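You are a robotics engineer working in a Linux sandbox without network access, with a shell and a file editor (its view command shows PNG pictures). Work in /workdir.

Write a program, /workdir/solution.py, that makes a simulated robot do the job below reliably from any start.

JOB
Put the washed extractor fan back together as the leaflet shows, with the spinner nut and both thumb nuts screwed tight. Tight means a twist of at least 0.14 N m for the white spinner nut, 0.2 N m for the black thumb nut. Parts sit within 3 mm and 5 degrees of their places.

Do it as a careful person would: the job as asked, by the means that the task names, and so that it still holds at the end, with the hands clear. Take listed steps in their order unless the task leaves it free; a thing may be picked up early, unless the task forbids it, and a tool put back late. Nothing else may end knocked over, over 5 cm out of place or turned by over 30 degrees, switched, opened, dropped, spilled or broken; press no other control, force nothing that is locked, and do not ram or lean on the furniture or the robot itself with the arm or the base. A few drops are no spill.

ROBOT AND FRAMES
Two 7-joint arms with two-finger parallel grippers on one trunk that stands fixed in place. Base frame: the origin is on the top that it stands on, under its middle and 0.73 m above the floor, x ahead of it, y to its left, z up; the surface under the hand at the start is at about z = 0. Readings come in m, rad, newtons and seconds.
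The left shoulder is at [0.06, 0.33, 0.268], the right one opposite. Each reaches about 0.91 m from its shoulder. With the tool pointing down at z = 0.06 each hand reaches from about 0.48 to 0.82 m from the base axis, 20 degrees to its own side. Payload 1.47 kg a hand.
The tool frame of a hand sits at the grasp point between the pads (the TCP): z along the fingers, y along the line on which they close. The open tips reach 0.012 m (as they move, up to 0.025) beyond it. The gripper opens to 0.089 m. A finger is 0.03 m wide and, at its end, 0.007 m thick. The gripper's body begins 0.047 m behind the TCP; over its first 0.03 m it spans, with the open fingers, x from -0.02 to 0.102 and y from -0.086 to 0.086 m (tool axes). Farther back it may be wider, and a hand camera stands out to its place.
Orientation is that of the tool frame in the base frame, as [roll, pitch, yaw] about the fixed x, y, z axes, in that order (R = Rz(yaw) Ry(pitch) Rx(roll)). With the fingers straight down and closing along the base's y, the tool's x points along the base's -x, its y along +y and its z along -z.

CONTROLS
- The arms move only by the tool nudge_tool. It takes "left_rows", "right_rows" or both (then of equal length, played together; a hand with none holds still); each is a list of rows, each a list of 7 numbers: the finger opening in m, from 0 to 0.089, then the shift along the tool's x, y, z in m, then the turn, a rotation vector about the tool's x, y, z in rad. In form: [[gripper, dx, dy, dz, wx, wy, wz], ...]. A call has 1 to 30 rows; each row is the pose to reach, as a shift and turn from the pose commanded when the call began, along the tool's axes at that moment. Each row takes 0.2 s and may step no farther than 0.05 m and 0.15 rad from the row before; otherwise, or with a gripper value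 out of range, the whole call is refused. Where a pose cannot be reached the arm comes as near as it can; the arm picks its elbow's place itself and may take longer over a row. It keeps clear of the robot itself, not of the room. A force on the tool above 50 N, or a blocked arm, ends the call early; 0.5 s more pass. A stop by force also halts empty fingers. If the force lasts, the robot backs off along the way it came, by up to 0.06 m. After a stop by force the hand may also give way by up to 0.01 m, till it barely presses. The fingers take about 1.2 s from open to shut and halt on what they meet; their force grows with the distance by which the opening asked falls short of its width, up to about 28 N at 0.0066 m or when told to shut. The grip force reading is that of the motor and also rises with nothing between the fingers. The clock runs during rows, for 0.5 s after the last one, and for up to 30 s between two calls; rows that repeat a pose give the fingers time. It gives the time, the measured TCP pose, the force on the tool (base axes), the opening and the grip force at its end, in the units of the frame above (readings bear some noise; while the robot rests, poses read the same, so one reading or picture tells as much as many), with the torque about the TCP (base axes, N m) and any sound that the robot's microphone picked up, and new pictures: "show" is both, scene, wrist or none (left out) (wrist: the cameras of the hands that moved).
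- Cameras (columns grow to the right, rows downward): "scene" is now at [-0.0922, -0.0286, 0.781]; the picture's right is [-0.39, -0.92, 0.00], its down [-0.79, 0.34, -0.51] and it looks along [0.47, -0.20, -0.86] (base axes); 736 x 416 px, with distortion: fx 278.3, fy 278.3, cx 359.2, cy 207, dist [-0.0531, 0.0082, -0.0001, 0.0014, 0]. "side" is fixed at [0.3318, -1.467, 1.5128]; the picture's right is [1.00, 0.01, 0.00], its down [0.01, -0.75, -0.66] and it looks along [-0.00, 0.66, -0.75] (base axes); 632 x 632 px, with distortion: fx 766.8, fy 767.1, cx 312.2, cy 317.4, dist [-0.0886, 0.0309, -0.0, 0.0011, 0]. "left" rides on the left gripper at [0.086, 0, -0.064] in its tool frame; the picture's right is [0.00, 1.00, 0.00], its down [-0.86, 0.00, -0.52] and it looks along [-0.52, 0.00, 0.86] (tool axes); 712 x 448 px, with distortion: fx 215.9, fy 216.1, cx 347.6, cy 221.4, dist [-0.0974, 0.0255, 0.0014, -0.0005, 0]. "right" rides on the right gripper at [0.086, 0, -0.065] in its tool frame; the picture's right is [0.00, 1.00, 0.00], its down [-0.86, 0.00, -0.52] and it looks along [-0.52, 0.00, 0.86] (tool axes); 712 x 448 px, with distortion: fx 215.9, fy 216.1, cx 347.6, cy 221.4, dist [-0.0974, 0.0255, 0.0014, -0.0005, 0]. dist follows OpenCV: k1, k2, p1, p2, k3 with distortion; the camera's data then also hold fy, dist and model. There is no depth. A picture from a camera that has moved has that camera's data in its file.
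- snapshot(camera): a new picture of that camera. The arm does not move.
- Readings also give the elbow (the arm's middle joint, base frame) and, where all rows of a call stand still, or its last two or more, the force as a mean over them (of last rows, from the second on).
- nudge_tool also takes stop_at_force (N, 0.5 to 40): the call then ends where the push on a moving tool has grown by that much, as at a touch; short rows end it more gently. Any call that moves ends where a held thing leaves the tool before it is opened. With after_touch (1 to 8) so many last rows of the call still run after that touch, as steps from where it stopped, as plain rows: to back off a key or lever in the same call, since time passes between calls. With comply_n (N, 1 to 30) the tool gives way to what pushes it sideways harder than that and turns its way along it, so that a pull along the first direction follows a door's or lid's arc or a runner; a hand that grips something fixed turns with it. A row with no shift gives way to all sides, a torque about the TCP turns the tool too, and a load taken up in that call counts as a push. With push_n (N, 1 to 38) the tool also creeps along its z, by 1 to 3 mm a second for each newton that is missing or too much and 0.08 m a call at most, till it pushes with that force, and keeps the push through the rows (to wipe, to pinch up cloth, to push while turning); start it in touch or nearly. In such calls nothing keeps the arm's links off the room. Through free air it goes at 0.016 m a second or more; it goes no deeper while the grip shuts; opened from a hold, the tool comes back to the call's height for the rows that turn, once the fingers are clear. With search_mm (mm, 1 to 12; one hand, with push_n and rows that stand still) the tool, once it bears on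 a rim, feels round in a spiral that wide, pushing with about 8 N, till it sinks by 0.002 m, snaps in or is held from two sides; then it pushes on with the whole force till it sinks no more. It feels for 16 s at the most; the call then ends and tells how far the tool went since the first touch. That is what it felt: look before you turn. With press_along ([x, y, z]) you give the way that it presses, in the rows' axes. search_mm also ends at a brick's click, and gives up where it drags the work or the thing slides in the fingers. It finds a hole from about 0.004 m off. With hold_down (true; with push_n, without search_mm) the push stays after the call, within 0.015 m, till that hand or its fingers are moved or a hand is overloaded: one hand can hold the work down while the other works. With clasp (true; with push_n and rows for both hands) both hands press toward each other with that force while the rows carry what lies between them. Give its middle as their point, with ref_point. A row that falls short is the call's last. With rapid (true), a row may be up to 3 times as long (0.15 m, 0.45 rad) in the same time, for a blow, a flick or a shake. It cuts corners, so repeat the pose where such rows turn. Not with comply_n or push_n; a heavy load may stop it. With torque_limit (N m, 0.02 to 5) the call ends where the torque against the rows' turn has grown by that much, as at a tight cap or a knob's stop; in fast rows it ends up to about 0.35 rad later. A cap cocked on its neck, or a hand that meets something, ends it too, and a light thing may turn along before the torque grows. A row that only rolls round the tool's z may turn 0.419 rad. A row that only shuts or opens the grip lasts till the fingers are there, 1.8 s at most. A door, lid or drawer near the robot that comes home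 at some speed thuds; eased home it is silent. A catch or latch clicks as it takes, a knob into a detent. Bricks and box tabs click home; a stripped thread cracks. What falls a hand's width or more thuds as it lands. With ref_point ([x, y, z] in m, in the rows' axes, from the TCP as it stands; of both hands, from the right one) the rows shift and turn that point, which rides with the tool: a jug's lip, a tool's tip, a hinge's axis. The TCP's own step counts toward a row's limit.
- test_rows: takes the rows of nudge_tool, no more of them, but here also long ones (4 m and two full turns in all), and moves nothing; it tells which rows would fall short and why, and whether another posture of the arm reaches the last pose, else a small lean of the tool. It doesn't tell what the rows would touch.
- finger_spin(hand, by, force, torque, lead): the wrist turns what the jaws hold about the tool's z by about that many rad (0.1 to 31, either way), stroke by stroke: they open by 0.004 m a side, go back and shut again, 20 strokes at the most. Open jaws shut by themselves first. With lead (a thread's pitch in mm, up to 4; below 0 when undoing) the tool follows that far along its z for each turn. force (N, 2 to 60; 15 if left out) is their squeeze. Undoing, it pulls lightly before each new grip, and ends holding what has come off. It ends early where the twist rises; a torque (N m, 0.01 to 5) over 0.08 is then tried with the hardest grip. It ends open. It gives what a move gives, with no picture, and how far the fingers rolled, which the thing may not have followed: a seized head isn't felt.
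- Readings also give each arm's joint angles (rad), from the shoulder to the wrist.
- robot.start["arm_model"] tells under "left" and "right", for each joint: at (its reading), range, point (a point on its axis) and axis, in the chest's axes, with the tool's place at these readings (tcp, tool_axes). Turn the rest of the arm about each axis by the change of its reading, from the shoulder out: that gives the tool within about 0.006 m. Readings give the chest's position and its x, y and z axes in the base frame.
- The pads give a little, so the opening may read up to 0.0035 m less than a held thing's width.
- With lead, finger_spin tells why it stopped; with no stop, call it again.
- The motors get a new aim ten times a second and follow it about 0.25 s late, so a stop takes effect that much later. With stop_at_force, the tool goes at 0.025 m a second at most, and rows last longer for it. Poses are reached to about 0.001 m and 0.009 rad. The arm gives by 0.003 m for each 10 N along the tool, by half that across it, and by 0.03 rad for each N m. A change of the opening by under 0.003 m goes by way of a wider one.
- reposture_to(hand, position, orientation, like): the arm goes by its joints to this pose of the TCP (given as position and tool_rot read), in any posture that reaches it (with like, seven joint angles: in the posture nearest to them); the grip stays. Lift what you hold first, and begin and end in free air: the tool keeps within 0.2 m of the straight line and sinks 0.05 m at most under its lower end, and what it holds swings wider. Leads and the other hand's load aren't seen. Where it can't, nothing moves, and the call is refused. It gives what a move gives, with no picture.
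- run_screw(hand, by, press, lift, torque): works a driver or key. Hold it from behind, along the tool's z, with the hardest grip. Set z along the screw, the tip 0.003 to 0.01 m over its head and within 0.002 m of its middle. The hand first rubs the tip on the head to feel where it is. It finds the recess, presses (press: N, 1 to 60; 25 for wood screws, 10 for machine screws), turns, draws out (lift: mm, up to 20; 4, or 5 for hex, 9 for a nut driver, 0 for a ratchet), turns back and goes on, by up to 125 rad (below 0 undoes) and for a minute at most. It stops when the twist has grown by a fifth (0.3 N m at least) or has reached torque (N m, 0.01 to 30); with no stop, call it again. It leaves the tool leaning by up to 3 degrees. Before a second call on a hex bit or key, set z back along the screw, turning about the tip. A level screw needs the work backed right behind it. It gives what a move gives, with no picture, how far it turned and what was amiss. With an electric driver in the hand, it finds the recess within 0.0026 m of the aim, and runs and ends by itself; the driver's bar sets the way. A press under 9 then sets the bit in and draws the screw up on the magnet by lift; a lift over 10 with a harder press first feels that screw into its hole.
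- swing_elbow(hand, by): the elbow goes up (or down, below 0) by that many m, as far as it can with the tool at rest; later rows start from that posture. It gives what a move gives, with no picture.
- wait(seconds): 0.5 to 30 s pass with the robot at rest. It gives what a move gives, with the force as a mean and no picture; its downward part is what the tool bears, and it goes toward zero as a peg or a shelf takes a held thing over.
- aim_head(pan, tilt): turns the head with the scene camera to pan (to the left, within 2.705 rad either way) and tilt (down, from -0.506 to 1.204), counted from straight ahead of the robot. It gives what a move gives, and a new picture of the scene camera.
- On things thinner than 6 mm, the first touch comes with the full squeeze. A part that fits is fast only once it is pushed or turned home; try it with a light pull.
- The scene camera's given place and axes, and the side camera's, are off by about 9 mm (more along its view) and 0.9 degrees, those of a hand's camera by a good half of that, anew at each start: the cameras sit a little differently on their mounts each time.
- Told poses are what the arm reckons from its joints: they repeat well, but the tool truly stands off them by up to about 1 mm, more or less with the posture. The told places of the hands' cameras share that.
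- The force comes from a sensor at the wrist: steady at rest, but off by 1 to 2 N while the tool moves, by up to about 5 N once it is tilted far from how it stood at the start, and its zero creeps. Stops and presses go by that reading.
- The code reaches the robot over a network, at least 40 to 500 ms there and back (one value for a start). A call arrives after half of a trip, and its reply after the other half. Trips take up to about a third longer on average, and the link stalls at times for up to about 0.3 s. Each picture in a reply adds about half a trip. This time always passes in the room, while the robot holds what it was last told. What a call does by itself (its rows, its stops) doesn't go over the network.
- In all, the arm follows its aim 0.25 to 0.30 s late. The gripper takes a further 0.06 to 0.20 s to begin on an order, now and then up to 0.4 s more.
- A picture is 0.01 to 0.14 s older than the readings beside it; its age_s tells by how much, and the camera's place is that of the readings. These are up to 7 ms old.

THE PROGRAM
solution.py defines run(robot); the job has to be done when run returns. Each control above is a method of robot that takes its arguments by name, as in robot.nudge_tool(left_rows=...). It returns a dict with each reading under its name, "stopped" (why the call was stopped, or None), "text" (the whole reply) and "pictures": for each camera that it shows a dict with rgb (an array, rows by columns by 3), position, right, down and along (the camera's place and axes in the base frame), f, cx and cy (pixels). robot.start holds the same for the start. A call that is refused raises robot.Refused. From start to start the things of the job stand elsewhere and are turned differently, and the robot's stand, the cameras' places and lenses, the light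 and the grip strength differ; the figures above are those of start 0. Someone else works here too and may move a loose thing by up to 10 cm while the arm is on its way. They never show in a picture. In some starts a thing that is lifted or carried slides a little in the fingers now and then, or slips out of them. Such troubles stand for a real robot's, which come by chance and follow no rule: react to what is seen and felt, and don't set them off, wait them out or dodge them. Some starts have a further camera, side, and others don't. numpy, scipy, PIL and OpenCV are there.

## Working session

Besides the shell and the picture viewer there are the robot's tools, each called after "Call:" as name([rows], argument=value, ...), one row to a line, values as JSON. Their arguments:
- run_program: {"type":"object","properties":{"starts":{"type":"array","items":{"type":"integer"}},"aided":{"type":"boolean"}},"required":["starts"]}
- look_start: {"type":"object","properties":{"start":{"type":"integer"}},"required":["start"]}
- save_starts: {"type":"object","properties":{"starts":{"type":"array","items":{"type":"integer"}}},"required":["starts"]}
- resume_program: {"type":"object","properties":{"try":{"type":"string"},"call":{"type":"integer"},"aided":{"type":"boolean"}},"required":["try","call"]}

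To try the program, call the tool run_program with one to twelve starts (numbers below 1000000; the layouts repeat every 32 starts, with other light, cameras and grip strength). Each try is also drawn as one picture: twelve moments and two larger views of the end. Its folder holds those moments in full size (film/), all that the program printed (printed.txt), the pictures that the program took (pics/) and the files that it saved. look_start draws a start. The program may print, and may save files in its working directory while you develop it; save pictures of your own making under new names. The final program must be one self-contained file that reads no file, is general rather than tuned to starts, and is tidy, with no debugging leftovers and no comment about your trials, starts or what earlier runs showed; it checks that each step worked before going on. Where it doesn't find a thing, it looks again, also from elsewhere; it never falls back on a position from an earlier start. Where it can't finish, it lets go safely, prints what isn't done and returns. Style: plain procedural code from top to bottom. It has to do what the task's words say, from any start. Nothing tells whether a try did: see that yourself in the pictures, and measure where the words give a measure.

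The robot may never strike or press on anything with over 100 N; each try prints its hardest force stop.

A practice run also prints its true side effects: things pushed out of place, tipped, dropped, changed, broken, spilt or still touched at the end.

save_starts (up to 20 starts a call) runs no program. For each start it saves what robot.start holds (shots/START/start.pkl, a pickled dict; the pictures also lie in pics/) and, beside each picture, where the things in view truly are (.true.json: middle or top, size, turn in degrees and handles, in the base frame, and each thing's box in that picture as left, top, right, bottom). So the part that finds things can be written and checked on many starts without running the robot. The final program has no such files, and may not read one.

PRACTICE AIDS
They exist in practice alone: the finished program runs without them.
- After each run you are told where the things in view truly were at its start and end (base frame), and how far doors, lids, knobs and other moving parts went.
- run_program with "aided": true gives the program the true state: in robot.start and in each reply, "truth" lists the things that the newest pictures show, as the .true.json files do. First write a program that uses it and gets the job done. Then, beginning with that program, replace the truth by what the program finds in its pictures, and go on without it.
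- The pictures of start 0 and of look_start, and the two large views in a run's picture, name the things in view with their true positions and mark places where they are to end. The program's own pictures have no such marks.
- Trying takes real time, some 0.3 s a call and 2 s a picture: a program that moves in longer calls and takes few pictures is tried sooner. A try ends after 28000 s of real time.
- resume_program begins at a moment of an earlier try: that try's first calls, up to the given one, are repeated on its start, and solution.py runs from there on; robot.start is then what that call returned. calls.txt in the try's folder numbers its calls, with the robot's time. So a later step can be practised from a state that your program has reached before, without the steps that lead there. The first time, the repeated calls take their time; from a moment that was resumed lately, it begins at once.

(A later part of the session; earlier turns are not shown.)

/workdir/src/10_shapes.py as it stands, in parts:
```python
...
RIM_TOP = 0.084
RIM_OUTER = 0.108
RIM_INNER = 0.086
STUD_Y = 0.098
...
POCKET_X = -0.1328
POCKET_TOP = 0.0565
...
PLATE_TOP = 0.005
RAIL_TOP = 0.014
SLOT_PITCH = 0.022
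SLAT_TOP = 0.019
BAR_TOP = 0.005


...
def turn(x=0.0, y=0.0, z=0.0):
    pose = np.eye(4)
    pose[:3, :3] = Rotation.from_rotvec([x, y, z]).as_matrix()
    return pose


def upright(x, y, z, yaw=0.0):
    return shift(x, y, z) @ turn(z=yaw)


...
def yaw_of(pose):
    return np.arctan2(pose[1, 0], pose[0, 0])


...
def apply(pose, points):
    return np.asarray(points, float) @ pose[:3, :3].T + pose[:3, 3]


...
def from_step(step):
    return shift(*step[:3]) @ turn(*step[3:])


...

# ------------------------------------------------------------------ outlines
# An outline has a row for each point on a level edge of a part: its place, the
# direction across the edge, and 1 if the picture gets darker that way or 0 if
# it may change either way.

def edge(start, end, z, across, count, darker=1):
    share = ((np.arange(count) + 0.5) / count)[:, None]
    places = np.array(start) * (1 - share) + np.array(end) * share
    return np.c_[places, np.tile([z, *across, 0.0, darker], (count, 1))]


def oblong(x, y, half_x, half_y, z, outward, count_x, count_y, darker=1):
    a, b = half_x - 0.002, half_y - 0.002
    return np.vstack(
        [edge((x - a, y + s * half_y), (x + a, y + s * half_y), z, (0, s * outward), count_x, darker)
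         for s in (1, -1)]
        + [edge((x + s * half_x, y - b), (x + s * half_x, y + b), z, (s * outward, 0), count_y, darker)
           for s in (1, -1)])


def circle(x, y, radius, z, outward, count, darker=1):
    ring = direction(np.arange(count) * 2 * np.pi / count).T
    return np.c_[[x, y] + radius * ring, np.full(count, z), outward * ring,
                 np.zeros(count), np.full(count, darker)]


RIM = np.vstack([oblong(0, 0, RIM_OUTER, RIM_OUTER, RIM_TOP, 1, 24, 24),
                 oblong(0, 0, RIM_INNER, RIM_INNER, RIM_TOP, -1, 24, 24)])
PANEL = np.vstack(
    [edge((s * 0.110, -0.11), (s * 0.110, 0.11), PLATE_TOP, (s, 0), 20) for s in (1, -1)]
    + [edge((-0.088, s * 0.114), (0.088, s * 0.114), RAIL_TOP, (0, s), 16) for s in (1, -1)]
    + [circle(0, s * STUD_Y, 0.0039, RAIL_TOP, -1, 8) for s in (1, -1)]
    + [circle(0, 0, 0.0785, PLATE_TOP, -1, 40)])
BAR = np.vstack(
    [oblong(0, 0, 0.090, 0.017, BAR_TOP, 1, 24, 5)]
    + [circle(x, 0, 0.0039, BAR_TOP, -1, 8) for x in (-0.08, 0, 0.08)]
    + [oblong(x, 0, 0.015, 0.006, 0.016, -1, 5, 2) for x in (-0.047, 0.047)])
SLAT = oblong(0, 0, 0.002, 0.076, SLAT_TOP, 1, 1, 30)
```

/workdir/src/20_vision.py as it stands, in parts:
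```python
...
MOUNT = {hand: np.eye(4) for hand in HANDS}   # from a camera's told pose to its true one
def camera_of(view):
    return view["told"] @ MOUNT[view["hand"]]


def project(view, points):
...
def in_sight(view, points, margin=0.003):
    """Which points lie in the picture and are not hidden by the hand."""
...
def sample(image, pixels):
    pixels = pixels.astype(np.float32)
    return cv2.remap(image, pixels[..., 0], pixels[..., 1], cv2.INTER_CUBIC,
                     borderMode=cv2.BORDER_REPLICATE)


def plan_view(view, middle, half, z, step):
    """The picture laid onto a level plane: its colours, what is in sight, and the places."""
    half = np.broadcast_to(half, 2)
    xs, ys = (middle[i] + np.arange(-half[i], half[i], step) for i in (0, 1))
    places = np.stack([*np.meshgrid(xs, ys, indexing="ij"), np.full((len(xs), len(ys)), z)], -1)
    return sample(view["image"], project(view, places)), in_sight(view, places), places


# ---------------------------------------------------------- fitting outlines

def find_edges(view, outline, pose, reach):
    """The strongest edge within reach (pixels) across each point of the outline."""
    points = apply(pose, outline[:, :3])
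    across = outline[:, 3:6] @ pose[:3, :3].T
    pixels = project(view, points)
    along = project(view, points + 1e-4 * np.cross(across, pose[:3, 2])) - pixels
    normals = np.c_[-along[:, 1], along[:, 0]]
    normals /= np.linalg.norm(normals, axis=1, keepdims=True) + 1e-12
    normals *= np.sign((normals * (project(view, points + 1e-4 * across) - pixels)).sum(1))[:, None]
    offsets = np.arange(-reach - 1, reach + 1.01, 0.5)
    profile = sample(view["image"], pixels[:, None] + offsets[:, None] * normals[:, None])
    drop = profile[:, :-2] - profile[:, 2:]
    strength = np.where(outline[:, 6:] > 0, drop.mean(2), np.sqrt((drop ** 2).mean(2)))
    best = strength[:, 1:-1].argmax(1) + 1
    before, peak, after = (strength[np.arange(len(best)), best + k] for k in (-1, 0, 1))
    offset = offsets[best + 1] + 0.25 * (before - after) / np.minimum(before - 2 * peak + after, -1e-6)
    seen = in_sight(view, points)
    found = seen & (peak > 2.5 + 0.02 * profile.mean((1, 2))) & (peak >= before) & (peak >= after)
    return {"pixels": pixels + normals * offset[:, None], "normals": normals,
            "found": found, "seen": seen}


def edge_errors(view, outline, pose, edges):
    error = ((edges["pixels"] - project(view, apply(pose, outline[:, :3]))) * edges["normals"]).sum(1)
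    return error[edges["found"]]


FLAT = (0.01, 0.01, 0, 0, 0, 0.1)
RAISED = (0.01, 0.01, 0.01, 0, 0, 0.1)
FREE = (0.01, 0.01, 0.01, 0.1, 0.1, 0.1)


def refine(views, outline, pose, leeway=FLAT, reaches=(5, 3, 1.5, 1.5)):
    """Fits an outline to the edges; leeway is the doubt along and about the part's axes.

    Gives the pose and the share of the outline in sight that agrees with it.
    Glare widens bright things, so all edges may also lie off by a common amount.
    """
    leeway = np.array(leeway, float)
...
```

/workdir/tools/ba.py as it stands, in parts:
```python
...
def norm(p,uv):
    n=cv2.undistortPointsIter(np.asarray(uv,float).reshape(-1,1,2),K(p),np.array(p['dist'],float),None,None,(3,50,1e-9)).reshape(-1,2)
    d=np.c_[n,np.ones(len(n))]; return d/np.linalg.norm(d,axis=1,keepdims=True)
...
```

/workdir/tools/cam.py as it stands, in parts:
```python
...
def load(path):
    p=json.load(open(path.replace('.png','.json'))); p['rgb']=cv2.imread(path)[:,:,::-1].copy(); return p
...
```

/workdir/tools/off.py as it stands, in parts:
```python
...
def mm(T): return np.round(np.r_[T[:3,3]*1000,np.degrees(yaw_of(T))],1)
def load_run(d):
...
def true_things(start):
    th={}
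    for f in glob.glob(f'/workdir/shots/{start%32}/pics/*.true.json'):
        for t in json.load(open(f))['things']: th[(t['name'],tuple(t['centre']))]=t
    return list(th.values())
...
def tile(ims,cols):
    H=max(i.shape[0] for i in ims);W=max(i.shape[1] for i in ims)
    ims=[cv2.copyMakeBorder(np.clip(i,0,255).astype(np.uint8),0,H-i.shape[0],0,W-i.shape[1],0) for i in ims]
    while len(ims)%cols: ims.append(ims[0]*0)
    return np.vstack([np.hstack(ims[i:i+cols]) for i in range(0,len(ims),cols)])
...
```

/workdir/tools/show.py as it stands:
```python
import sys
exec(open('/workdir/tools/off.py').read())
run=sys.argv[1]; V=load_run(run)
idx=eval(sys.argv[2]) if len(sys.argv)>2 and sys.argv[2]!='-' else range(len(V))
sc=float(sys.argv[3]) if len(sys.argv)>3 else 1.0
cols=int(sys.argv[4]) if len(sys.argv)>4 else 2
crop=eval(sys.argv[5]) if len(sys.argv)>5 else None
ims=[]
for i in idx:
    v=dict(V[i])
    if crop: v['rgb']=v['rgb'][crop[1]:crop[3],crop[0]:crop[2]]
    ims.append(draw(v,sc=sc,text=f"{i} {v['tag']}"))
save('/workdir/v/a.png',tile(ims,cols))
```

View /workdir/v/b.png

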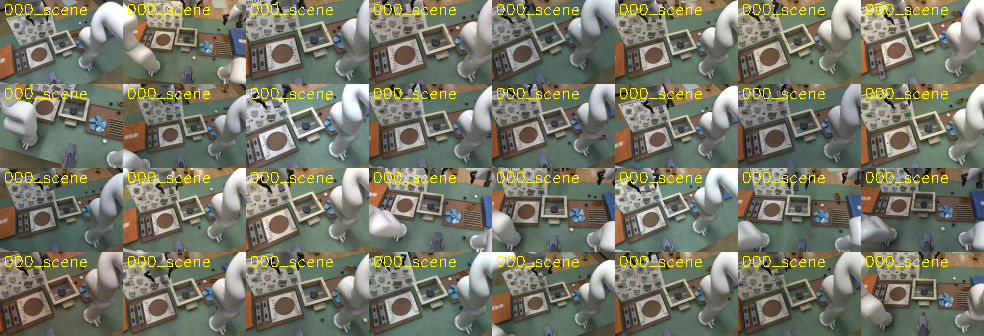

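```bash
cd /workdir && ls runs; ls start0/pics; python3 - <<'E'
import json
d=json.load(open('shots/3/pics/000_side.true.json')) if __import__('os').path.exists('shots/3/pics/000_side.true.json') else json.load(open('shots/3/pics/000_scene.true.json'))
for t in d['things']: print(t)
E
cat src/dev1.py src/dev2.py
```

```text
003_start0
004_start0
005_start0
006_start0
007_start0
007_start19
008_start3
009_start3
010_start3
011_start3
012_start3
013_start3
014_start3
015_start3
016_start3
017_start3
018_start3
019_start3
020_start3
021_start3
022_start3
023_start3
000_left.json
000_left.png
000_right.json
000_right.png
000_scene.json
000_scene.png
000_side.json
000_side.png
{'name': 'extractor fan frame', 'centre': [0.307, -0.2, 0.057], 'size': [0.216, 0.259, 0.114], 'yaw': -90.0, 'tilt': 0, 'foot_top_z': [0.0, 0.114], 'box': [313, 138, 439, 260]}
{'name': 'black shaft collar', 'centre': [0.403, -0.37, 0.01], 'size': [0.024, 0.024, 0.012], 'yaw': -90.0, 'tilt': 0, 'foot_top_z': [0.004, 0.016], 'box': [420, 155, 430, 165]}
{'name': 'blue propeller', 'centre': [0.266, -0.415, 0.017], 'size': [0.148, 0.143, 0.026], 'yaw': -90.0, 'tilt': 0, 'foot_top_z': [0.004, 0.03], 'box': [435, 175, 469, 226]}
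{'name': 'orange oil trap', 'centre': [0.404, -0.585, 0.019], 'size': [0.08, 0.028, 0.03], 'yaw': -111.0, 'tilt': 0, 'foot_top_z': [0.004, 0.034], 'box': [484, 128, 511, 135]}
{'name': 'white front panel', 'centre': [0.308, 0.054, 0.015], 'size': [0.228, 0.22, 0.022], 'yaw': -90.0, 'tilt': 0, 'foot_top_z': [0.004, 0.027], 'box': [212, 189, 332, 306]}
{'name': 'cream louvre slat', 'centre': [0.202, -0.59, 0.014], 'size': [0.176, 0.004, 0.019], 'yaw': -90.0, 'tilt': 0, 'foot_top_z': [0.004, 0.023]}
{'name': 'cream louvre slat', 'centre': [0.224, -0.59, 0.014], 'size': [0.176, 0.004, 0.019], 'yaw': -90.0, 'tilt': 0, 'foot_top_z': [0.004, 0.023]}
{'name': 'cream louvre slat', 'centre': [0.246, -0.59, 0.014], 'size': [0.176, 0.004, 0.019], 'yaw': -90.0, 'tilt': 0, 'foot_top_z': [0.004, 0.023]}
{'name': 'cream louvre slat', 'centre': [0.268, -0.59, 0.014], 'size': [0.176, 0.004, 0.019], 'yaw': -90.0, 'tilt': 0, 'foot_top_z': [0.004, 0.023]}
{'name': 'cream louvre slat', 'centre': [0.29, -0.59, 0.014], 'size': [0.176, 0.004, 0.019], 'yaw': -90.0, 'tilt': 0, 'foot_top_z': [0.004, 0.023]}
{'name': 'cream louvre slat', 'centre': [0.312, -0.59, 0.014], 'size': [0.176, 0.004, 0.019], 'yaw': -90.0, 'tilt': 0, 'foot_top_z': [0.004, 0.023]}
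{'name': 'cream louvre slat', 'centre': [0.334, -0.59, 0.014], 'size': [0.176, 0.004, 0.019], 'yaw': -90.0, 'tilt': 0, 'foot_top_z': [0.004, 0.023]}
{'name': 'silver clamp bar', 'centre': [0.308, 0.259, 0.02], 'size': [0.034, 0.18, 0.016], 'yaw': -90.0, 'tilt': 0, 'foot_top_z': [0.012, 0.028], 'box': [165, 232, 189, 312]}
{'name': 'silver clamp bar', 'centre': [0.308, 0.203, 0.02], 'size': [0.034, 0.18, 0.016], 'yaw': -90.0, 'tilt': 0, 'foot_top_z': [0.012, 0.028], 'box': [190, 224, 216, 303]}
{'name': 'white spinner nut', 'centre': [0.403, -0.425, 0.014], 'size': [0.032, 0.032, 0.02], 'yaw': -90.0, 'tilt': 0, 'foot_top_z': [0.004, 0.024], 'box': [438, 148, 452, 161]}
{'name': 'black thumb nut', 'centre': [0.498, -0.537, 0.008], 'size': [0.027, 0.027, 0.015], 'yaw': 79.0, 'tilt': 0, 'foot_top_z': [0.0, 0.015], 'box': [461, 113, 472, 123]}

JOB = {}

def at(name, k=0):
    t = [t for t in JOB['truth'] if name in t['name']][k]
    return upright(t['centre'][0], t['centre'][1], t['foot_top_z'][0], np.radians(t['yaw'] + 90))

def pick(robot, hand, tool, gap):
    go(robot, hand, shift(z=0.035) @ tool, gap)
    look(robot, hand)
    stop = play(robot, hand, line(ARM[hand]['aim'], tool, 0.01), stop_at_force=5)
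    dbg('down', stop, status(hand))
    play(robot, hand, [ARM[hand]['aim']], 0.0)
    dbg('shut', status(hand))
    look(robot, hand)
    play(robot, hand, line(ARM[hand]['aim'], shift(z=0.04) @ ARM[hand]['aim'], 0.015))
    dbg('up', status(hand))

def run(robot):
    robot = _Proxy(robot)
    LAST.update(robot.start)
    JOB['truth'] = robot.start['truth']
    for t in JOB['truth']: dbg(t)
    for hand in HANDS:
        ARM[hand].update(aim=tool_of(hand), gap=WIDE_OPEN)
    for hand in HANDS:
        park(robot, hand)
    rim = shift(x=0.0215) @ at('frame')
    JOB['rim'] = rim = calibrate(robot, 'right', rim); dbg('rim', mm(rim), np.round(as_step(MOUNT['right']) * 1000, 1))
    checkpoint('cal')
    h = 'right'
    c = upright(0.403, -0.370, 0.004)
    pick(robot, h, pointing_down(*c[:2, 3], c[2, 3] + 0.003 + TIP, 0), 0.04)
    go(robot, h, pointing_down(*rim[:2, 3], SHAFT_TOP + 0.003 + TIP + 0.012, 0))
    look(robot, h); dbg('over', status(h))
    checkpoint('over_shaft')
    stop = play(robot, h, line(ARM[h]['aim'], shift(z=-0.07) @ ARM[h]['aim'], 0.005), stop_at_force=4)
    dbg('lower', status(h)); look(robot, h)
    checkpoint('touch')
    stop = play(robot, h, [ARM[h]['aim']] * 3, push_n=8, search_mm=4)
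    dbg('search', status(h), LAST['text']); look(robot, h)
    checkpoint('searched')
def run(robot):
    robot = _Proxy(robot)
    restore(robot, '022_start3/ck_nut_spin2')
    h = 'right'; rim = JOB['rim']
    def N(): return [t[1:3] for t in tr('thumb') if t[0][2] > 0.05]
    def curve(sign, n, step):
        out = []
        for k in range(n):
            play(robot, h, [ARM[h]['aim'] @ turn(z=sign * step)] * 2, torque_limit=2.0)
            out.append((round(np.degrees(yaw_of(tool_of(h))), 1), LAST[h + '_moment'][2], round(gap_of(h) * 1000, 1)) + ((went()[:60],) if went() else ()))
        dbg(sign, [tuple(float(x) if not isinstance(x, str) else x for x in o) for o in out]); look(robot, h); dbg(N(), tr('frame'))
    play(robot, h, [ARM[h]['aim']], 0.0); dbg(status(h))
    curve(-1, 10, 0.018)
    curve(1, 26, 0.018)
    curve(1, 12, 0.05)
```

```bash
cd /workdir && cat runs/007_start0/log.txt; python3 tools/show.py 007_start0 "range(6)" 1.0 2
```

```text
[4 v-1] right [-1.033, -0.419, -0.265, 2.285, -0.113, 1.264, 0.103]
[12 v-1] left [-0.775, -0.454, -0.48, 2.276, -0.216, 1.285, 0.202]
[27 v5] spot [ 320.2 -200.4    0.     0.1]
[40 v10] rim [ 322.6 -201.9    0.    -0.1] [-2.6 -5.4  0.3 -8.1 -0.5  5.8]
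[87 v25] rim [ 323.1 -201.2    0.    -0.3] [  1.1   2.1 -13.9  -2.3   5.6   3.7]
[97 v28] [{'name': 'extractor fan frame', 'centre': [0.301, -0.201, 0.057], 'size': [0.216, 0.259, 0.114], 'yaw': -90.0, 'tilt': 0, 'foot_top_z': [0.0, 0.114]}] [0.459, -0.588, 0.072, 2.93, 0.054, 0.801, 0.482]
```

View /workdir/v/a.png

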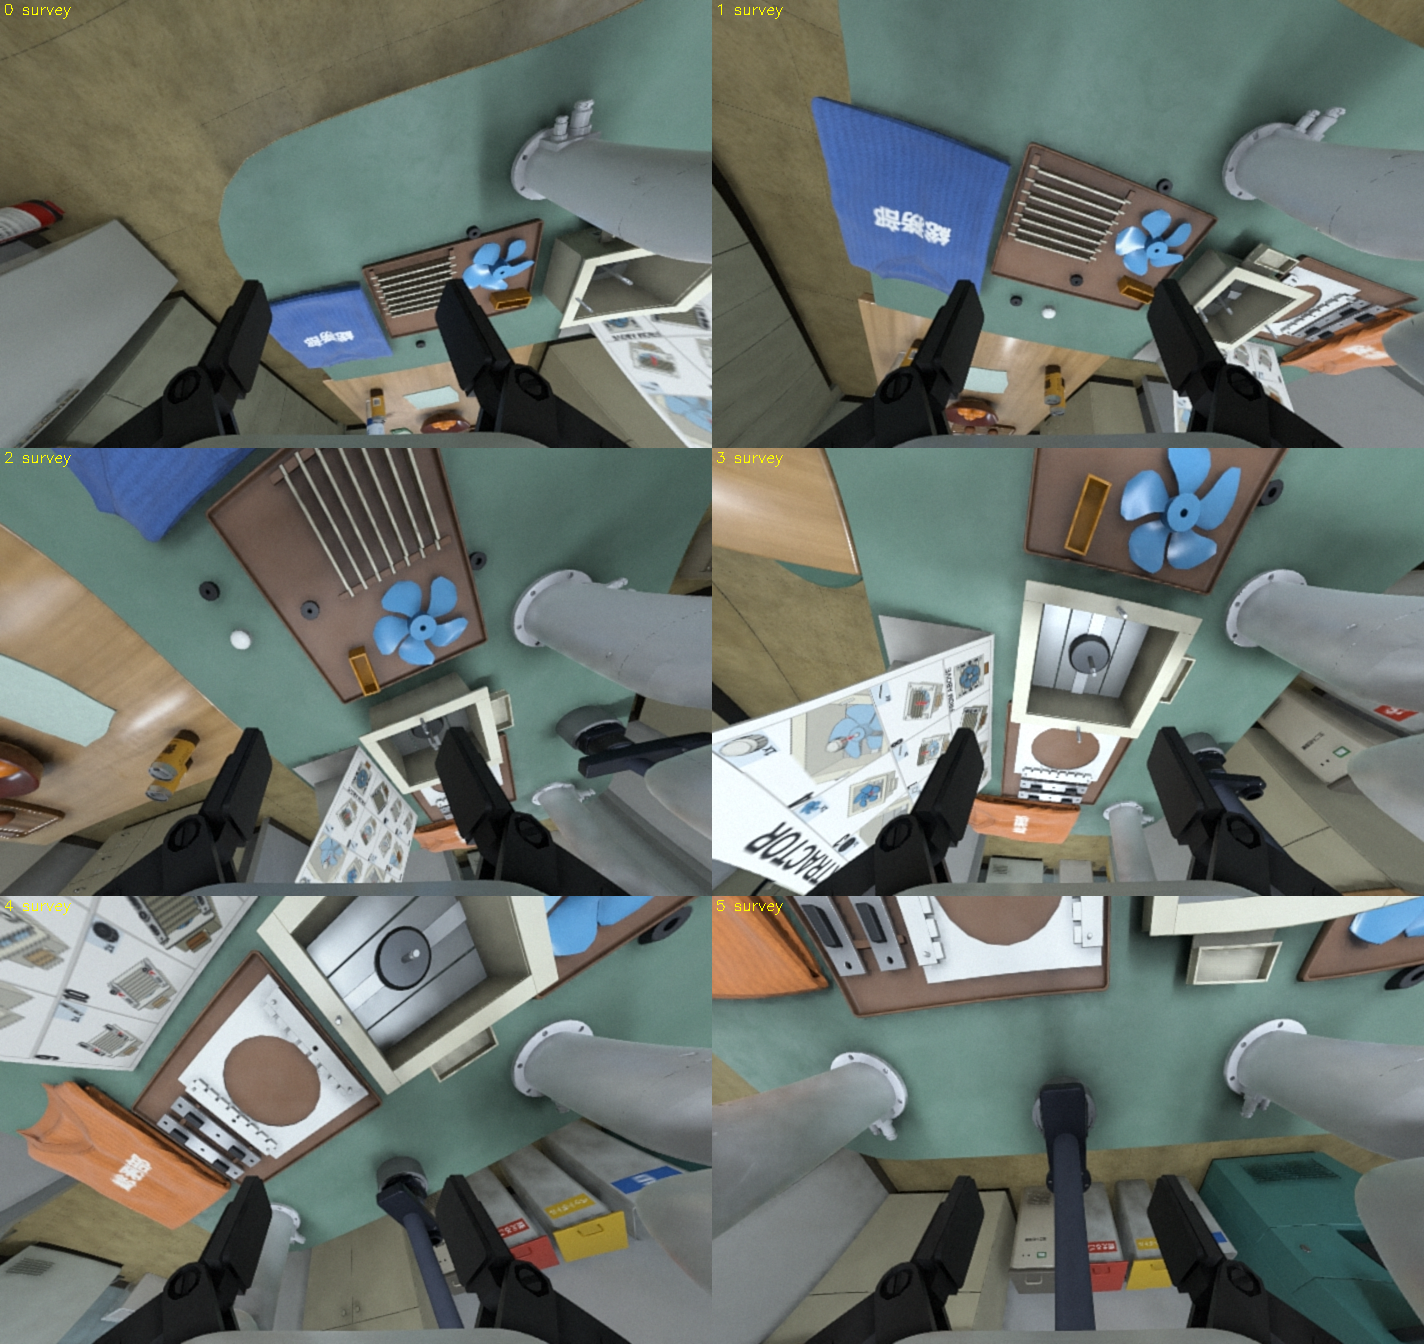

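```bash
cd /workdir && python3 - <<'E'
exec(open('tools/off.py').read())
V=load_run('007_start0')
for i,v in enumerate(V): print(i,v['tag'],v['hand'],mm(v['tool']),round(v['gap'],3))
E
python3 tools/show.py 007_start0 "range(11,17)" 1.0 2
```

```text
0 survey right [ -47.6 -642.3  270.   161.2] 0.089
1 survey right [ 179.8 -637.5  270.3 -158.6] 0.089
2 survey right [ 349.  -488.9  270.2 -118.9] 0.089
3 survey right [ 382.6 -264.7  269.8  -78.6] 0.089
4 survey right [266.8 -72.1 269.8 -38.3] 0.089
5 survey right [ 83.5  -0.8 270.2  -4. ] 0.089
6 cal right [ 320.1 -184.1  190.1  -89.9] 0.089
7 cal right [ 297.9 -224.6  149.5  -17.1] 0.089
8 cal right [ 313.6 -200.6  220.4    0. ] 0.089
9 cal right [ 297.3 -175.3  149.7   17.1] 0.089
10 cal right [ 320.4 -216.7  190.1   89.8] 0.089
11 black shaft collar right [ 117.  -542.1   75.8   60.4] 0.05
12 blue propeller right [ 269.1 -500.3  150.1   92.3] 0.05
13 orange oil trap right [ 291.  -369.4  150.3   -9.9] 0.05
14 white spinner nut right [ 447.5 -497.6   75.6  -23.3] 0.05
15 black thumb nut right [ 323.2 -474.7   74.9  -28.7] 0.05
16 slats right [ 268.3 -554.2   99.6  -89.8] 0.014
17 survey left [290.  566.4 269.5 135.8] 0.089
18 survey left [387.7 363.7 270.2  95.6] 0.089
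19 survey left [331.8 143.8 269.7  55.4] 0.089
20 survey left [180.1  22.3 270.5  21.3] 0.089
21 cal left [ 322.5 -185.9  190.6  -90. ] 0.089
22 cal left [ 299.5 -226.5  150.7  -17.2] 0.089
23 cal left [ 316.6 -201.8  220.    -0.2] 0.089
24 cal left [ 299.8 -178.3  149.6   17.2] 0.089
25 cal left [ 322.  -218.5  189.3   90.1] 0.089
26 white front panel left [281.5  53.9 109.8   0.1] 0.05
27 silver clamp bar left [282.2 259.  109.8   0.1] 0.05
28 silver clamp bar left [282.  202.8 110.1   0.1] 0.05
```

View /workdir/v/a.png

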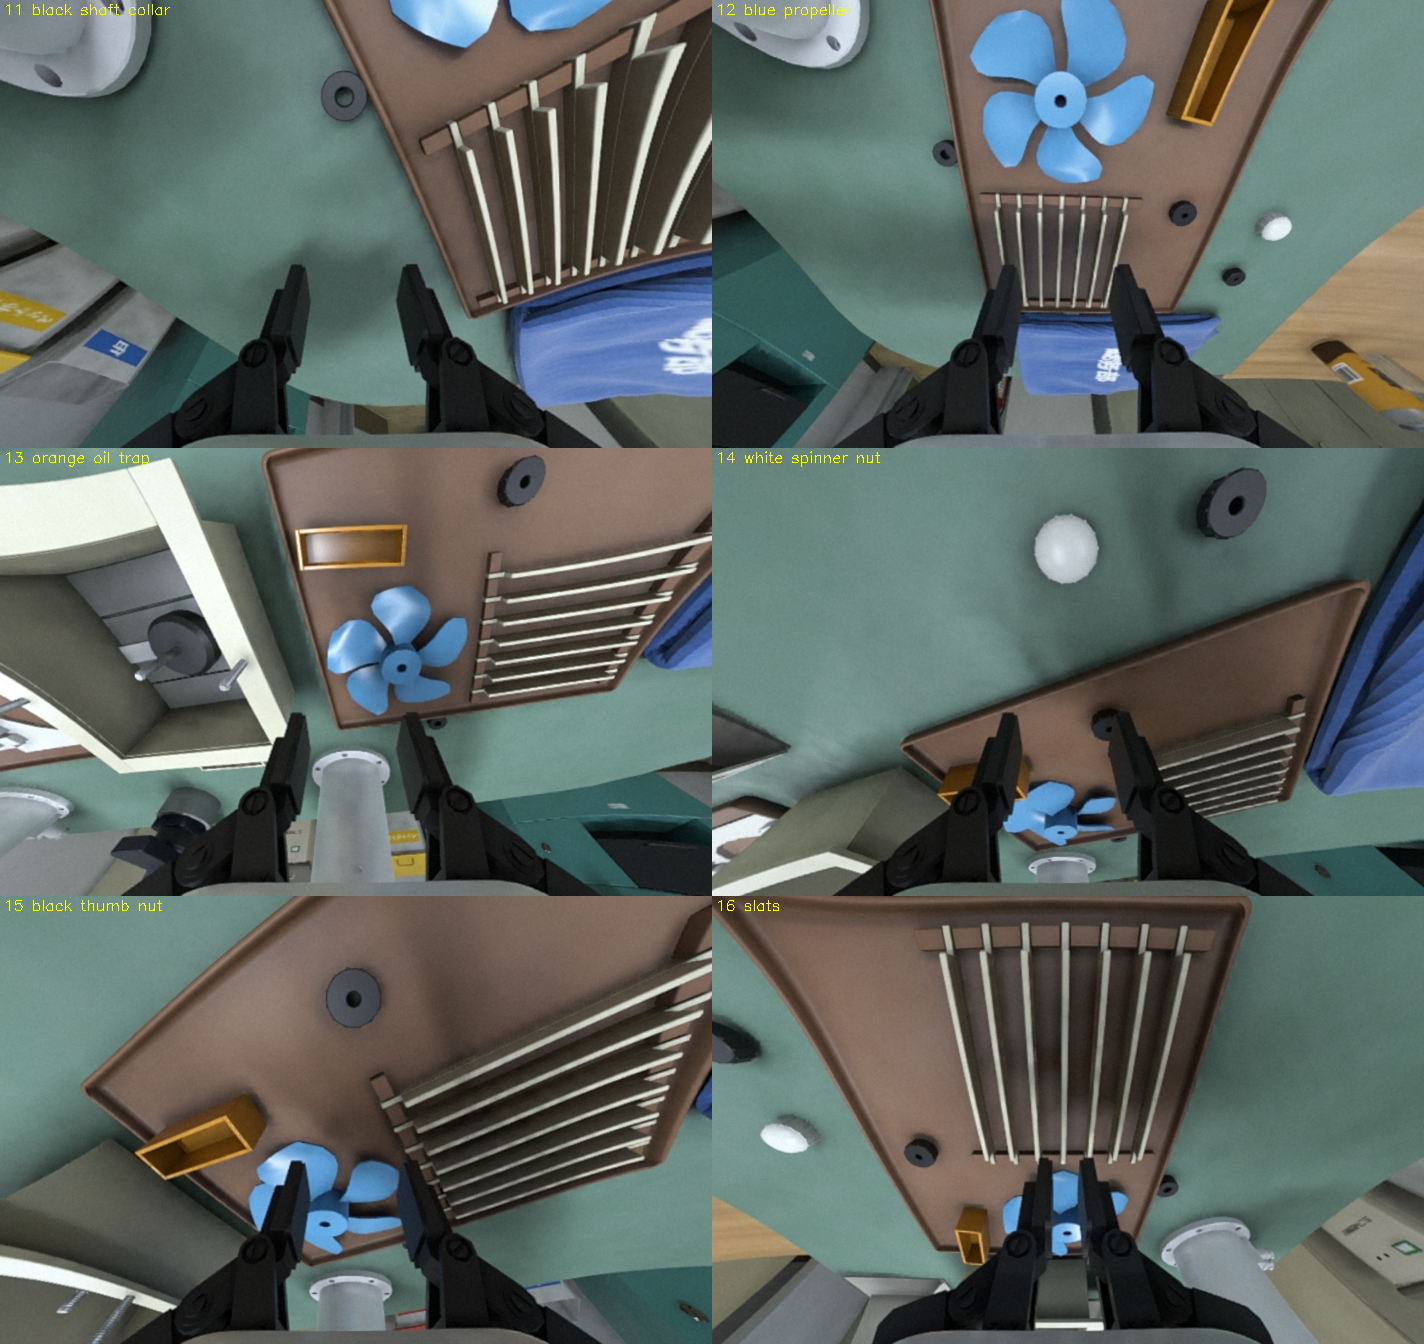

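```bash
cd /workdir && python3 - <<'E'
exec(open('tools/off.py').read())
import collections
names=collections.Counter()
for s in range(32):
    T=true_things(s)
    for t in T: names[t['name']]+=1
print(names)
def g(T,k): return [t for t in T if k in t['name']]
for s in range(32):
    T=true_things(s); f=g(T,'frame')[0]; c=np.array(f['centre'][:2])+[.0215,0]
    out=f"{s} fr{np.round(c*1000).astype(int)}{f['yaw']+90:.0f} "
    for k in ('leaf','collar','spinner','thumb','oil'):
        for t in g(T,k)[:2]: out+=f" {k[:4]}{np.round((np.array(t['centre'][:2])-c)*1000).astype(int)}"+(f"{t['yaw']+90:.0f}" if k in('oil','leaf') else '')
    print(out)
E
```

```text
Counter({'cream louvre slat': 224, 'silver clamp bar': 64, 'extractor fan frame': 32, 'black shaft collar': 32, 'blue propeller': 32, 'orange oil trap': 32, 'white front panel': 32, 'white spinner nut': 32, 'black thumb nut': 32})
0 fr[ 322 -201]0  coll[-166 -261] spin[ 204 -331] thum[  77 -315] oil[  53 -183]172
1 fr[378  50]0  coll[-188 -293] spin[-196  -95] thum[ 184 -370] oil[  62 -444]106
2 fr[ 328 -200]0  coll[  34 -189] spin[-200 -332] thum[  56 -242] oil[  62 -437]268
3 fr[ 328 -200]0  coll[  75 -170] spin[  75 -225] thum[ 169 -337] oil[  76 -385]-21
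4 fr[ 328 -200]0  coll[  39 -200] spin[ 182 -414] thum[ 132 -347] oil[  60 -426]-53
5 fr[ 328 -200]0  coll[-196 -258] spin[  62 -222] thum[ 182 -395] oil[  77 -425]0
6 fr[ 328 -200]0  coll[  57 -280] spin[-196 -323] thum[-211  -24] oil[ 198 -362]191
7 fr[ 378 -200]0  coll[  75 -371] spin[  64 -238] thum[ 185 -309] oil[ 163 -445]-64
8 fr[378  50]0  coll[  38 -450] spin[-198 -287] thum[  85 -384] oil[ 184 -417]-1
9 fr[ 328 -200]0  coll[  47 -165] spin[ 160 -327] thum[ 184 -463] oil[  55 -422]-4
10 fr[ 328 -200]0  coll[ 188 -392] spin[ 188 -313] thum[  47 -297] oil[  77 -425]0
11 fr[ 328 -200]0  coll[ 144 -477] spin[-190 -301] thum[ 182 -392] oil[-196 -398]157
12 fr[ 328 -200]0  coll[-215  -48] spin[  78 -414] thum[  38 -292] oil[-264 -327]165
13 fr[ 328 -200]0  coll[  56 -261] spin[ 149 -330] thum[ 178 -402] oil[  66 -425]57
14 fr[ 328 -200]0  coll[  75 -170] spin[-194 -196] thum[-178 -292] oil[  77 -425]0
15 fr[ 328 -200]0  coll[  46 -358] spin[  75 -225] thum[-196 -433] oil[ 196 -424]195
16 fr[ 378 -200]0  coll[ 179 -296] spin[  52 -160] thum[ 172 -385] oil[  87 -436]23
17 fr[ 328 -200]0  coll[-185  -24] spin[ 190 -332] thum[  78 -453] oil[-198 -401]179
18 fr[ 328 -200]0  coll[  38 -153] spin[  75 -225] thum[-260 -308] oil[  76 -342]170
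19 fr[328 100]0  coll[  70 -149] spin[ 192 -434] thum[-244 -322] oil[  62 -384]221
20 fr[328   0]0  coll[ 159 -416] spin[-184 -147] thum[ 174 -355] oil[  77 -425]0
21 fr[ 328 -200]0  coll[  43 -150] spin[  74 -227] thum[ 142 -371] oil[  75 -427]0
22 fr[378  50]0  coll[  75 -170] spin[  54 -230] thum[  95 -402] oil[ 177 -401]109
23 fr[378  50]0  coll[  46 -147] spin[-240 -184] thum[ 173 -301] oil[  77 -425]0
24 fr[ 328 -200]0  coll[  46 -158] spin[  75 -225] thum[ 182 -299] oil[  76 -406]171
25 fr[ 378 -200]0  coll[  75 -170] spin[  75 -225] thum[ 188 -385] oil[  49 -309]161
26 fr[ 328 -200]0  coll[-220    8] spin[-322 -295] thum[  41 -312] oil[ 178 -435]-41
27 fr[ 378 -200]0  coll[  43 -290] spin[  75 -225] thum[-276 -334] oil[  73 -378]-70
28 fr[ 378 -200]0  coll[  36 -441] spin[  75 -225] thum[ 188 -365] oil[  84 -354]14
29 fr[ 328 -200]0  coll[  36 -171] spin[-198 -265] thum[  75 -390] oil[ 180 -451]12
30 fr[ 328 -200]0  coll[  60 -359] spin[-183 -255] thum[ 198 -420] oil[  77 -425]0
31 fr[328   0]0  coll[-211   -1] spin[ 180 -315] thum[ 150 -418] oil[  48 -419]182
```

```bash
cd /workdir && cp -r src src_old && python3 - <<'E'
s=open('src/10_shapes.py').read()
s=s[:s.index('# ------------------------------------------------------------------ outlines')]
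s+='''# ------------------------------------------------------------------ outlines
# An outline has a row for each point on a level edge of a part: its place (3),
# the direction out of the part (2), the tint that falls off that way (3; zero
# for any change), and the range of the camera's lean toward that direction
# from which the edge shows (2).

BRIGHT = (0.33, 0.33, 0.33)
BLACK = (-0.6, -0.6, 0.6)
BLUE = (-0.7, 0.2, 0.5)
ORANGE = (0.6, 0.3, -0.6)
ANY = (0.0, 0.0, 0.0)
ALWAYS, FROM_BEHIND, FROM_OUTSIDE = (-9.0, 9.0), (-9.0, 0.06), (0.06, 9.0)


def edge(start, end, z, count, tint=BRIGHT, leans=ALWAYS):
    """A straight edge with the part on its left."""
    start, end = np.array(start, float), np.array(end, float)
    share = ((np.arange(count) + 0.5) / count)[:, None]
    along = (end - start) / np.linalg.norm(end - start)
    return np.c_[start + share * (end - start), np.tile([z, along[1], -along[0], *tint, *leans], (count, 1))]


def repeated(outline, times):
    """An outline with its copies, evenly turned about the part's middle."""
    copies = []
    for k in range(times):
        spin = turn(z=2 * np.pi * k / times)[:2, :2].T
        copies.append(np.c_[outline[:, :2] @ spin, outline[:, 2], outline[:, 3:5] @ spin, outline[:, 5:]])
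    return np.vstack(copies)


def placed(outline, x=0.0, y=0.0, z=0.0):
    return outline + np.r_[x, y, z, np.zeros(7)]


def hollow(outline):
    return outline * np.r_[1, 1, 1, -1, -1, np.ones(5)]


def oblong(half_x, half_y, z, count_x, count_y, tint=BRIGHT):
    a, b = half_x - 0.002, half_y - 0.002
    return repeated(np.vstack([edge((a, half_y), (-a, half_y), z, count_x, tint),
                               edge((half_x, -b), (half_x, b), z, count_y, tint)]), 2)


def circle(radius, z, count, tint=BRIGHT, leans=ALWAYS):
    return repeated(np.array([[radius, 0, z, 1, 0, *tint, *leans]]), count)


def black_ring(radius, hole, height):
    return np.vstack([circle(radius, height, 24, BLACK, FROM_BEHIND), circle(radius, 0.0, 24, BLACK, FROM_OUTSIDE),
                      hollow(circle(hole, height, 12))])


RIM = np.vstack([oblong(RIM_OUTER, RIM_OUTER, RIM_TOP, 24, 24), hollow(oblong(RIM_INNER, RIM_INNER, RIM_TOP, 24, 24))])
POCKET = placed(np.vstack([oblong(0.018, 0.0442, POCKET_TOP, 4, 12), hollow(oblong(0.0153, 0.0414, POCKET_TOP, 4, 12))]),
                x=POCKET_X)
COLLAR = black_ring(0.012, 0.0047, 0.012)
THUMB_NUT = black_ring(0.013, 0.0037, 0.015)
SPINNER = circle(0.016, 0.015, 32)
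BLADE = 0.001 * np.array([(17, -12), (25, -23), (35, -32), (45, -33), (56, -30), (68, -16), (73, 2), (73, 17),
                          (63, 22), (53, 19), (32, 6), (21, 3)])
BLADES = repeated(np.vstack([edge(a, b, 0.018, 1, BLUE) for a, b in zip(BLADE, BLADE[1:])]), 5)
HUB = np.vstack([circle(0.020, 0.026, 24, ANY), hollow(circle(0.00475, 0.026, 24))])
TRAP = np.vstack([oblong(0.040, 0.014, 0.030, 14, 6, ORANGE), hollow(oblong(0.0375, 0.0115, 0.030, 14, 6, ORANGE))])
PANEL = np.vstack([
    repeated(np.vstack([edge((0.110, -0.11), (0.110, 0.11), PLATE_TOP, 20),
                        edge((0.088, 0.114), (-0.088, 0.114), RAIL_TOP, 16),
                        placed(hollow(circle(0.0039, RAIL_TOP, 8)), y=STUD_Y)]), 2),
    hollow(circle(0.0785, PLATE_TOP, 40))])
BAR = np.vstack([oblong(0.090, 0.017, BAR_TOP, 24, 6)]
                + [placed(hollow(circle(0.0039, BAR_TOP, 8)), x) for x in (-0.08, 0, 0.08)])
SLAT = repeated(np.vstack([edge((0.002, -0.074), (0.002, 0.074), SLAT_TOP, 24),
                           edge((0.001, 0.088), (-0.001, 0.088), TAB_TOP, 4),
                           edge((0.001, 0.076), (-0.001, 0.076), SLAT_TOP, 4, leans=(0.15, 9.0))]), 2)
'''
s=s.replace("SLAT_TOP = 0.019\n","SLAT_TOP = 0.019\nTAB_TOP = 0.009\n")
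open('src/10_shapes.py','w').write(s)

s=open('src/20_vision.py').read()
s=s[:s.index('# ---------------------------------------------------------- fitting outlines')]
s+='''# ---------------------------------------------------------- fitting outlines

def find_edges(view, outline, pose, reach):
    """The strongest edge within reach (pixels) across each point of the outline."""
    eye = apply(np.linalg.inv(pose), camera_of(view)[:3, 3]) - outline[:, :3]
    lean = (eye[:, :2] * outline[:, 3:5]).sum(1) / np.maximum(eye[:, 2], 1e-3)
    points = apply(pose, outline[:, :3])
    seen = in_sight(view, points) & (lean > outline[:, 8]) & (lean <= outline[:, 9])
    pixels = project(view, points)
    across = outline[:, 3:5] @ pose[:3, :2].T
    along = project(view, points + 1e-4 * np.cross(across, pose[:3, 2])) - pixels
    normals = np.c_[-along[:, 1], along[:, 0]]
    normals /= np.linalg.norm(normals, axis=1, keepdims=True) + 1e-12
    normals *= np.sign((normals * (project(view, points + 1e-4 * across) - pixels)).sum(1))[:, None]
    offsets = np.arange(-reach - 1, reach + 1.01, 0.5)
    profile = sample(view["image"], pixels[:, None] + offsets[:, None] * normals[:, None])
    drop = profile[:, :-2] - profile[:, 2:]
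    strength = np.where(outline[:, 5:8].any(1)[:, None], (drop * outline[:, None, 5:8]).sum(2),
                        np.sqrt((drop ** 2).mean(2)))
    best = (strength * (1 - 0.3 * (offsets[1:-1] / reach) ** 2))[:, 1:-1].argmax(1) + 1
    before, peak, after = (strength[np.arange(len(best)), best + k] for k in (-1, 0, 1))
    between = 0.25 * (before - after) / np.minimum(before - 2 * peak + after, -1e-6)
    found = seen & (peak > 2.0 + 0.02 * profile.mean((1, 2))) & (abs(between) < 0.6)
    return {"pixels": (pixels + normals * (offsets[best + 1] + between)[:, None])[found],
            "normals": normals[found], "rows": outline[found], "seen": seen.sum()}


def edge_errors(view, pose, edges, glare):
    """How far the edges lie outside the outline; glare widens bright things a little."""
    expected = project(view, apply(pose, edges["rows"][:, :3]))
    return ((edges["pixels"] - expected) * edges["normals"]).sum(1) - glare * edges["rows"][:, 5:8].sum(1)


FLAT = (0.01, 0.01, 0, 0, 0, 0.1)
RAISED = (0.01, 0.01, 0.01, 0, 0, 0.1)
FREE = (0.01, 0.01, 0.01, 0.1, 0.1, 0.1)


def refine(views, outline, pose, leeway=FLAT, reaches=(5, 3, 1.5, 1.5), pivot=np.eye(4)):
    """Fits an outline to the edges; leeway is the doubt along and about the pivot's axes.

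    Gives the pose and the share of the outline in sight that agrees with it in
    the worst of the views.
    """
    leeway, unpivot = np.array(leeway, float), np.linalg.inv(pivot)
    amounts = np.zeros(7)

    def moved(values):
        return pose @ pivot @ from_step(values[:6] * leeway) @ unpivot

    def errors(values):
        return [edge_errors(view, moved(values), found, 0.4 * np.tanh(0.2 * values[6]))
                for view, found in zip(views, edges)]

    for reach in reaches:
        edges = [find_edges(view, outline, moved(amounts), reach) for view in views]
        amounts = least_squares(lambda values: np.concatenate(errors(values) + [0.2 * values]), amounts,
                                loss="cauchy", f_scale=reach / 4, max_nfev=12).x
    shares = [(abs(error) < 0.7).sum() / max(found["seen"], 0.25 * len(outline))
              for error, found in zip(errors(amounts), edges)]
    return moved(amounts), min(shares)


def match(view, outline, middle, half, z, yaws, step):
    """How well an outline at height z matches the picture at each place of a grid, and at what yaw."""
    pad = int(np.linalg.norm(outline[:, :2], axis=1).max() / step) + 2
    eye = camera_of(view)[:3, 3]
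    layers = []
    for level, *tint in {tuple(row) for row in outline[:, [2, 5, 6, 7]] if row[5:8].any()}:
        colours, seen, places = plan_view(view, middle, np.add(half, pad * step), z + level, step)
        colours = cv2.GaussianBlur(colours, (0, 0), 0.7)
        slope = np.stack(np.gradient(-colours @ np.float32(tint)), -1) * seen[..., None]
        slope /= np.linalg.norm(slope, axis=2, keepdims=True) + 1.0 + 0.025 * abs(colours.mean(2, keepdims=True))
        lean = np.float32((eye[:2] - places[..., :2]) / (eye[2] - z - level))
        slope *= (np.linalg.norm(lean, axis=2) < 1.5)[..., None]
        layers.append((outline[(outline[:, [2, 5, 6, 7]] == [level, *tint]).all(1)],
                       cv2.split(cv2.GaussianBlur(slope, (0, 0), 0.6)), cv2.split(lean)))
    places = places[pad:-pad, pad:-pad, :2]
    best, best_yaw = np.full(places.shape[:2], -1.0), np.zeros(places.shape[:2])
    for yaw in yaws:
        spin = turn(z=yaw)[:2, :2].T
        score, count = np.zeros(best.shape, np.float32), 0.01
        for rows, slope, lean in layers:
            for (i, j), (a, b), (low, high) in zip(np.round(rows[:, :2] @ spin / step).astype(int) + pad,
                                                   np.float32(rows[:, 3:5] @ spin), rows[:, 8:]):
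                window = np.s_[i:i + best.shape[0], j:j + best.shape[1]]
                shows = 1
                if (low, high) != ALWAYS:
                    toward = a * lean[0][window] + b * lean[1][window]
                    shows = (toward > low) & (toward <= high)
                score += shows * (a * slope[0][window] + b * slope[1][window])
                count = count + shows
        score /= count
        best_yaw[score > best] = yaw
        best = np.maximum(best, score)
    return best, best_yaw, places


def search(views, outline, middle, half, z, yaws, step=0.002, count=1):
    """The best places for an outline: each with its score, its pose and the views that show it best."""
    scores, turns, places = zip(*(match(view, outline, middle, half, z, yaws, step) for view in views))
    scores = np.array(scores)
    total = np.sort(scores, axis=0)[-2:].mean(0)
    finds = []
    for _ in range(count):
        i, j = np.unravel_index(total.argmax(), total.shape)
        order = np.argsort(-scores[:, i, j])[:2]
        finds.append((total[i, j], upright(*places[0][i, j], z, turns[order[0]][i, j]), [views[k] for k in order]))
        total[np.linalg.norm(places[0] - places[0][i, j], axis=2) < 0.015] = -1
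    return finds


def solve_mount(views, rim):
    """Finds how a camera sits on its mount from views of the frame's rim."""
    hand = views[0]["hand"]
    used, edges = [], []
    for view in views:
        guesses = [search([view], RIM[::2], rim[:2, 3], 0.04, z, yaw_of(rim) + np.arange(-0.06, 0.07, 0.03))[0]
                   for z in (-0.016, -0.008, 0.0, 0.008, 0.016)]
        pose, share = refine([view], RIM, max(guesses, key=lambda guess: guess[0])[1], FREE)
        if share > 0.5:
            used.append(view)
            edges.append(find_edges(view, RIM, pose, 1.5))
    if len(used) < len(views) - 1:
        return None

    def errors(values):
        MOUNT[hand] = from_step(values[:6] * 0.01)
        pose = rim @ upright(*values[6:8] * 0.01, 0, values[8] * 0.01)
        return np.concatenate([edge_errors(view, pose, found, 0.1 * values[9])
                               for view, found in zip(used, edges)] + [0.3 * values[:6]])

    values = np.zeros(10)
    for scale in (3.0, 0.3):
        values = least_squares(errors, values, loss="soft_l1", f_scale=scale).x
    if np.median(abs(errors(values))) > 0.6:
        MOUNT[hand] = np.eye(4)
        return None
    return rim @ upright(*values[6:8] * 0.01, 0, values[8] * 0.01)
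'''
s=s.replace("""    half = np.broadcast_to(half, 2)
    xs, ys = (middle[i] + np.arange(-half[i], half[i], step) for i in (0, 1))
""","""    counts = np.round(np.broadcast_to(half, 2) / step)
    xs, ys = (middle[i] + step * np.arange(-counts[i], counts[i] + 1) for i in (0, 1))
""")
open('src/20_vision.py','w').write(s)
E
cat > /tmp/t1.py <<'E'
exec(open('/workdir/tools/off.py').read())
import time
for run,s in (('007_start0',0),('007_start19',19)):
    V=load_run(run); T=true_things(s)
    S=V[:6]
    for name,o,yaws,n in (('collar',COLLAR,[0],7),('spinner',SPINNER,[0],4),('prop',BLADES,np.arange(0,1.25,.06),2),('oil',TRAP,np.arange(0,np.pi,.08),2),('slat',SLAT[::2],np.arange(-.1,.11,.025),9)):
        t0=time.time()
        F=search(S,o,(0.28,-0.36),(0.38,0.46),0.002,yaws,0.003,n)
        print(name,round(time.time()-t0,1),[t['centre'][:2] for t in T if name in t['name'] or (name=='collar' and 'thumb' in t['name'])])
        for sc,p,vs in F:
            q,sh=refine(vs,o,p,RAISED,(3,1.5,1.5))
            print('   ',round(sc,2),mm(p),mm(q),round(sh,2))
E
python3 /tmp/t1.py
```

```text
Traceback (most recent call last):
  File "/tmp/t1.py", line 8, in <module>
    F=search(S,o,(0.28,-0.36),(0.38,0.46),0.002,yaws,0.003,n)
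  File "<string>", line 339, in search
  File "<string>", line 339, in <genexpr>
  File "<string>", line 316, in match
UnboundLocalError: cannot access local variable 'places' where it is not associated with a value
```

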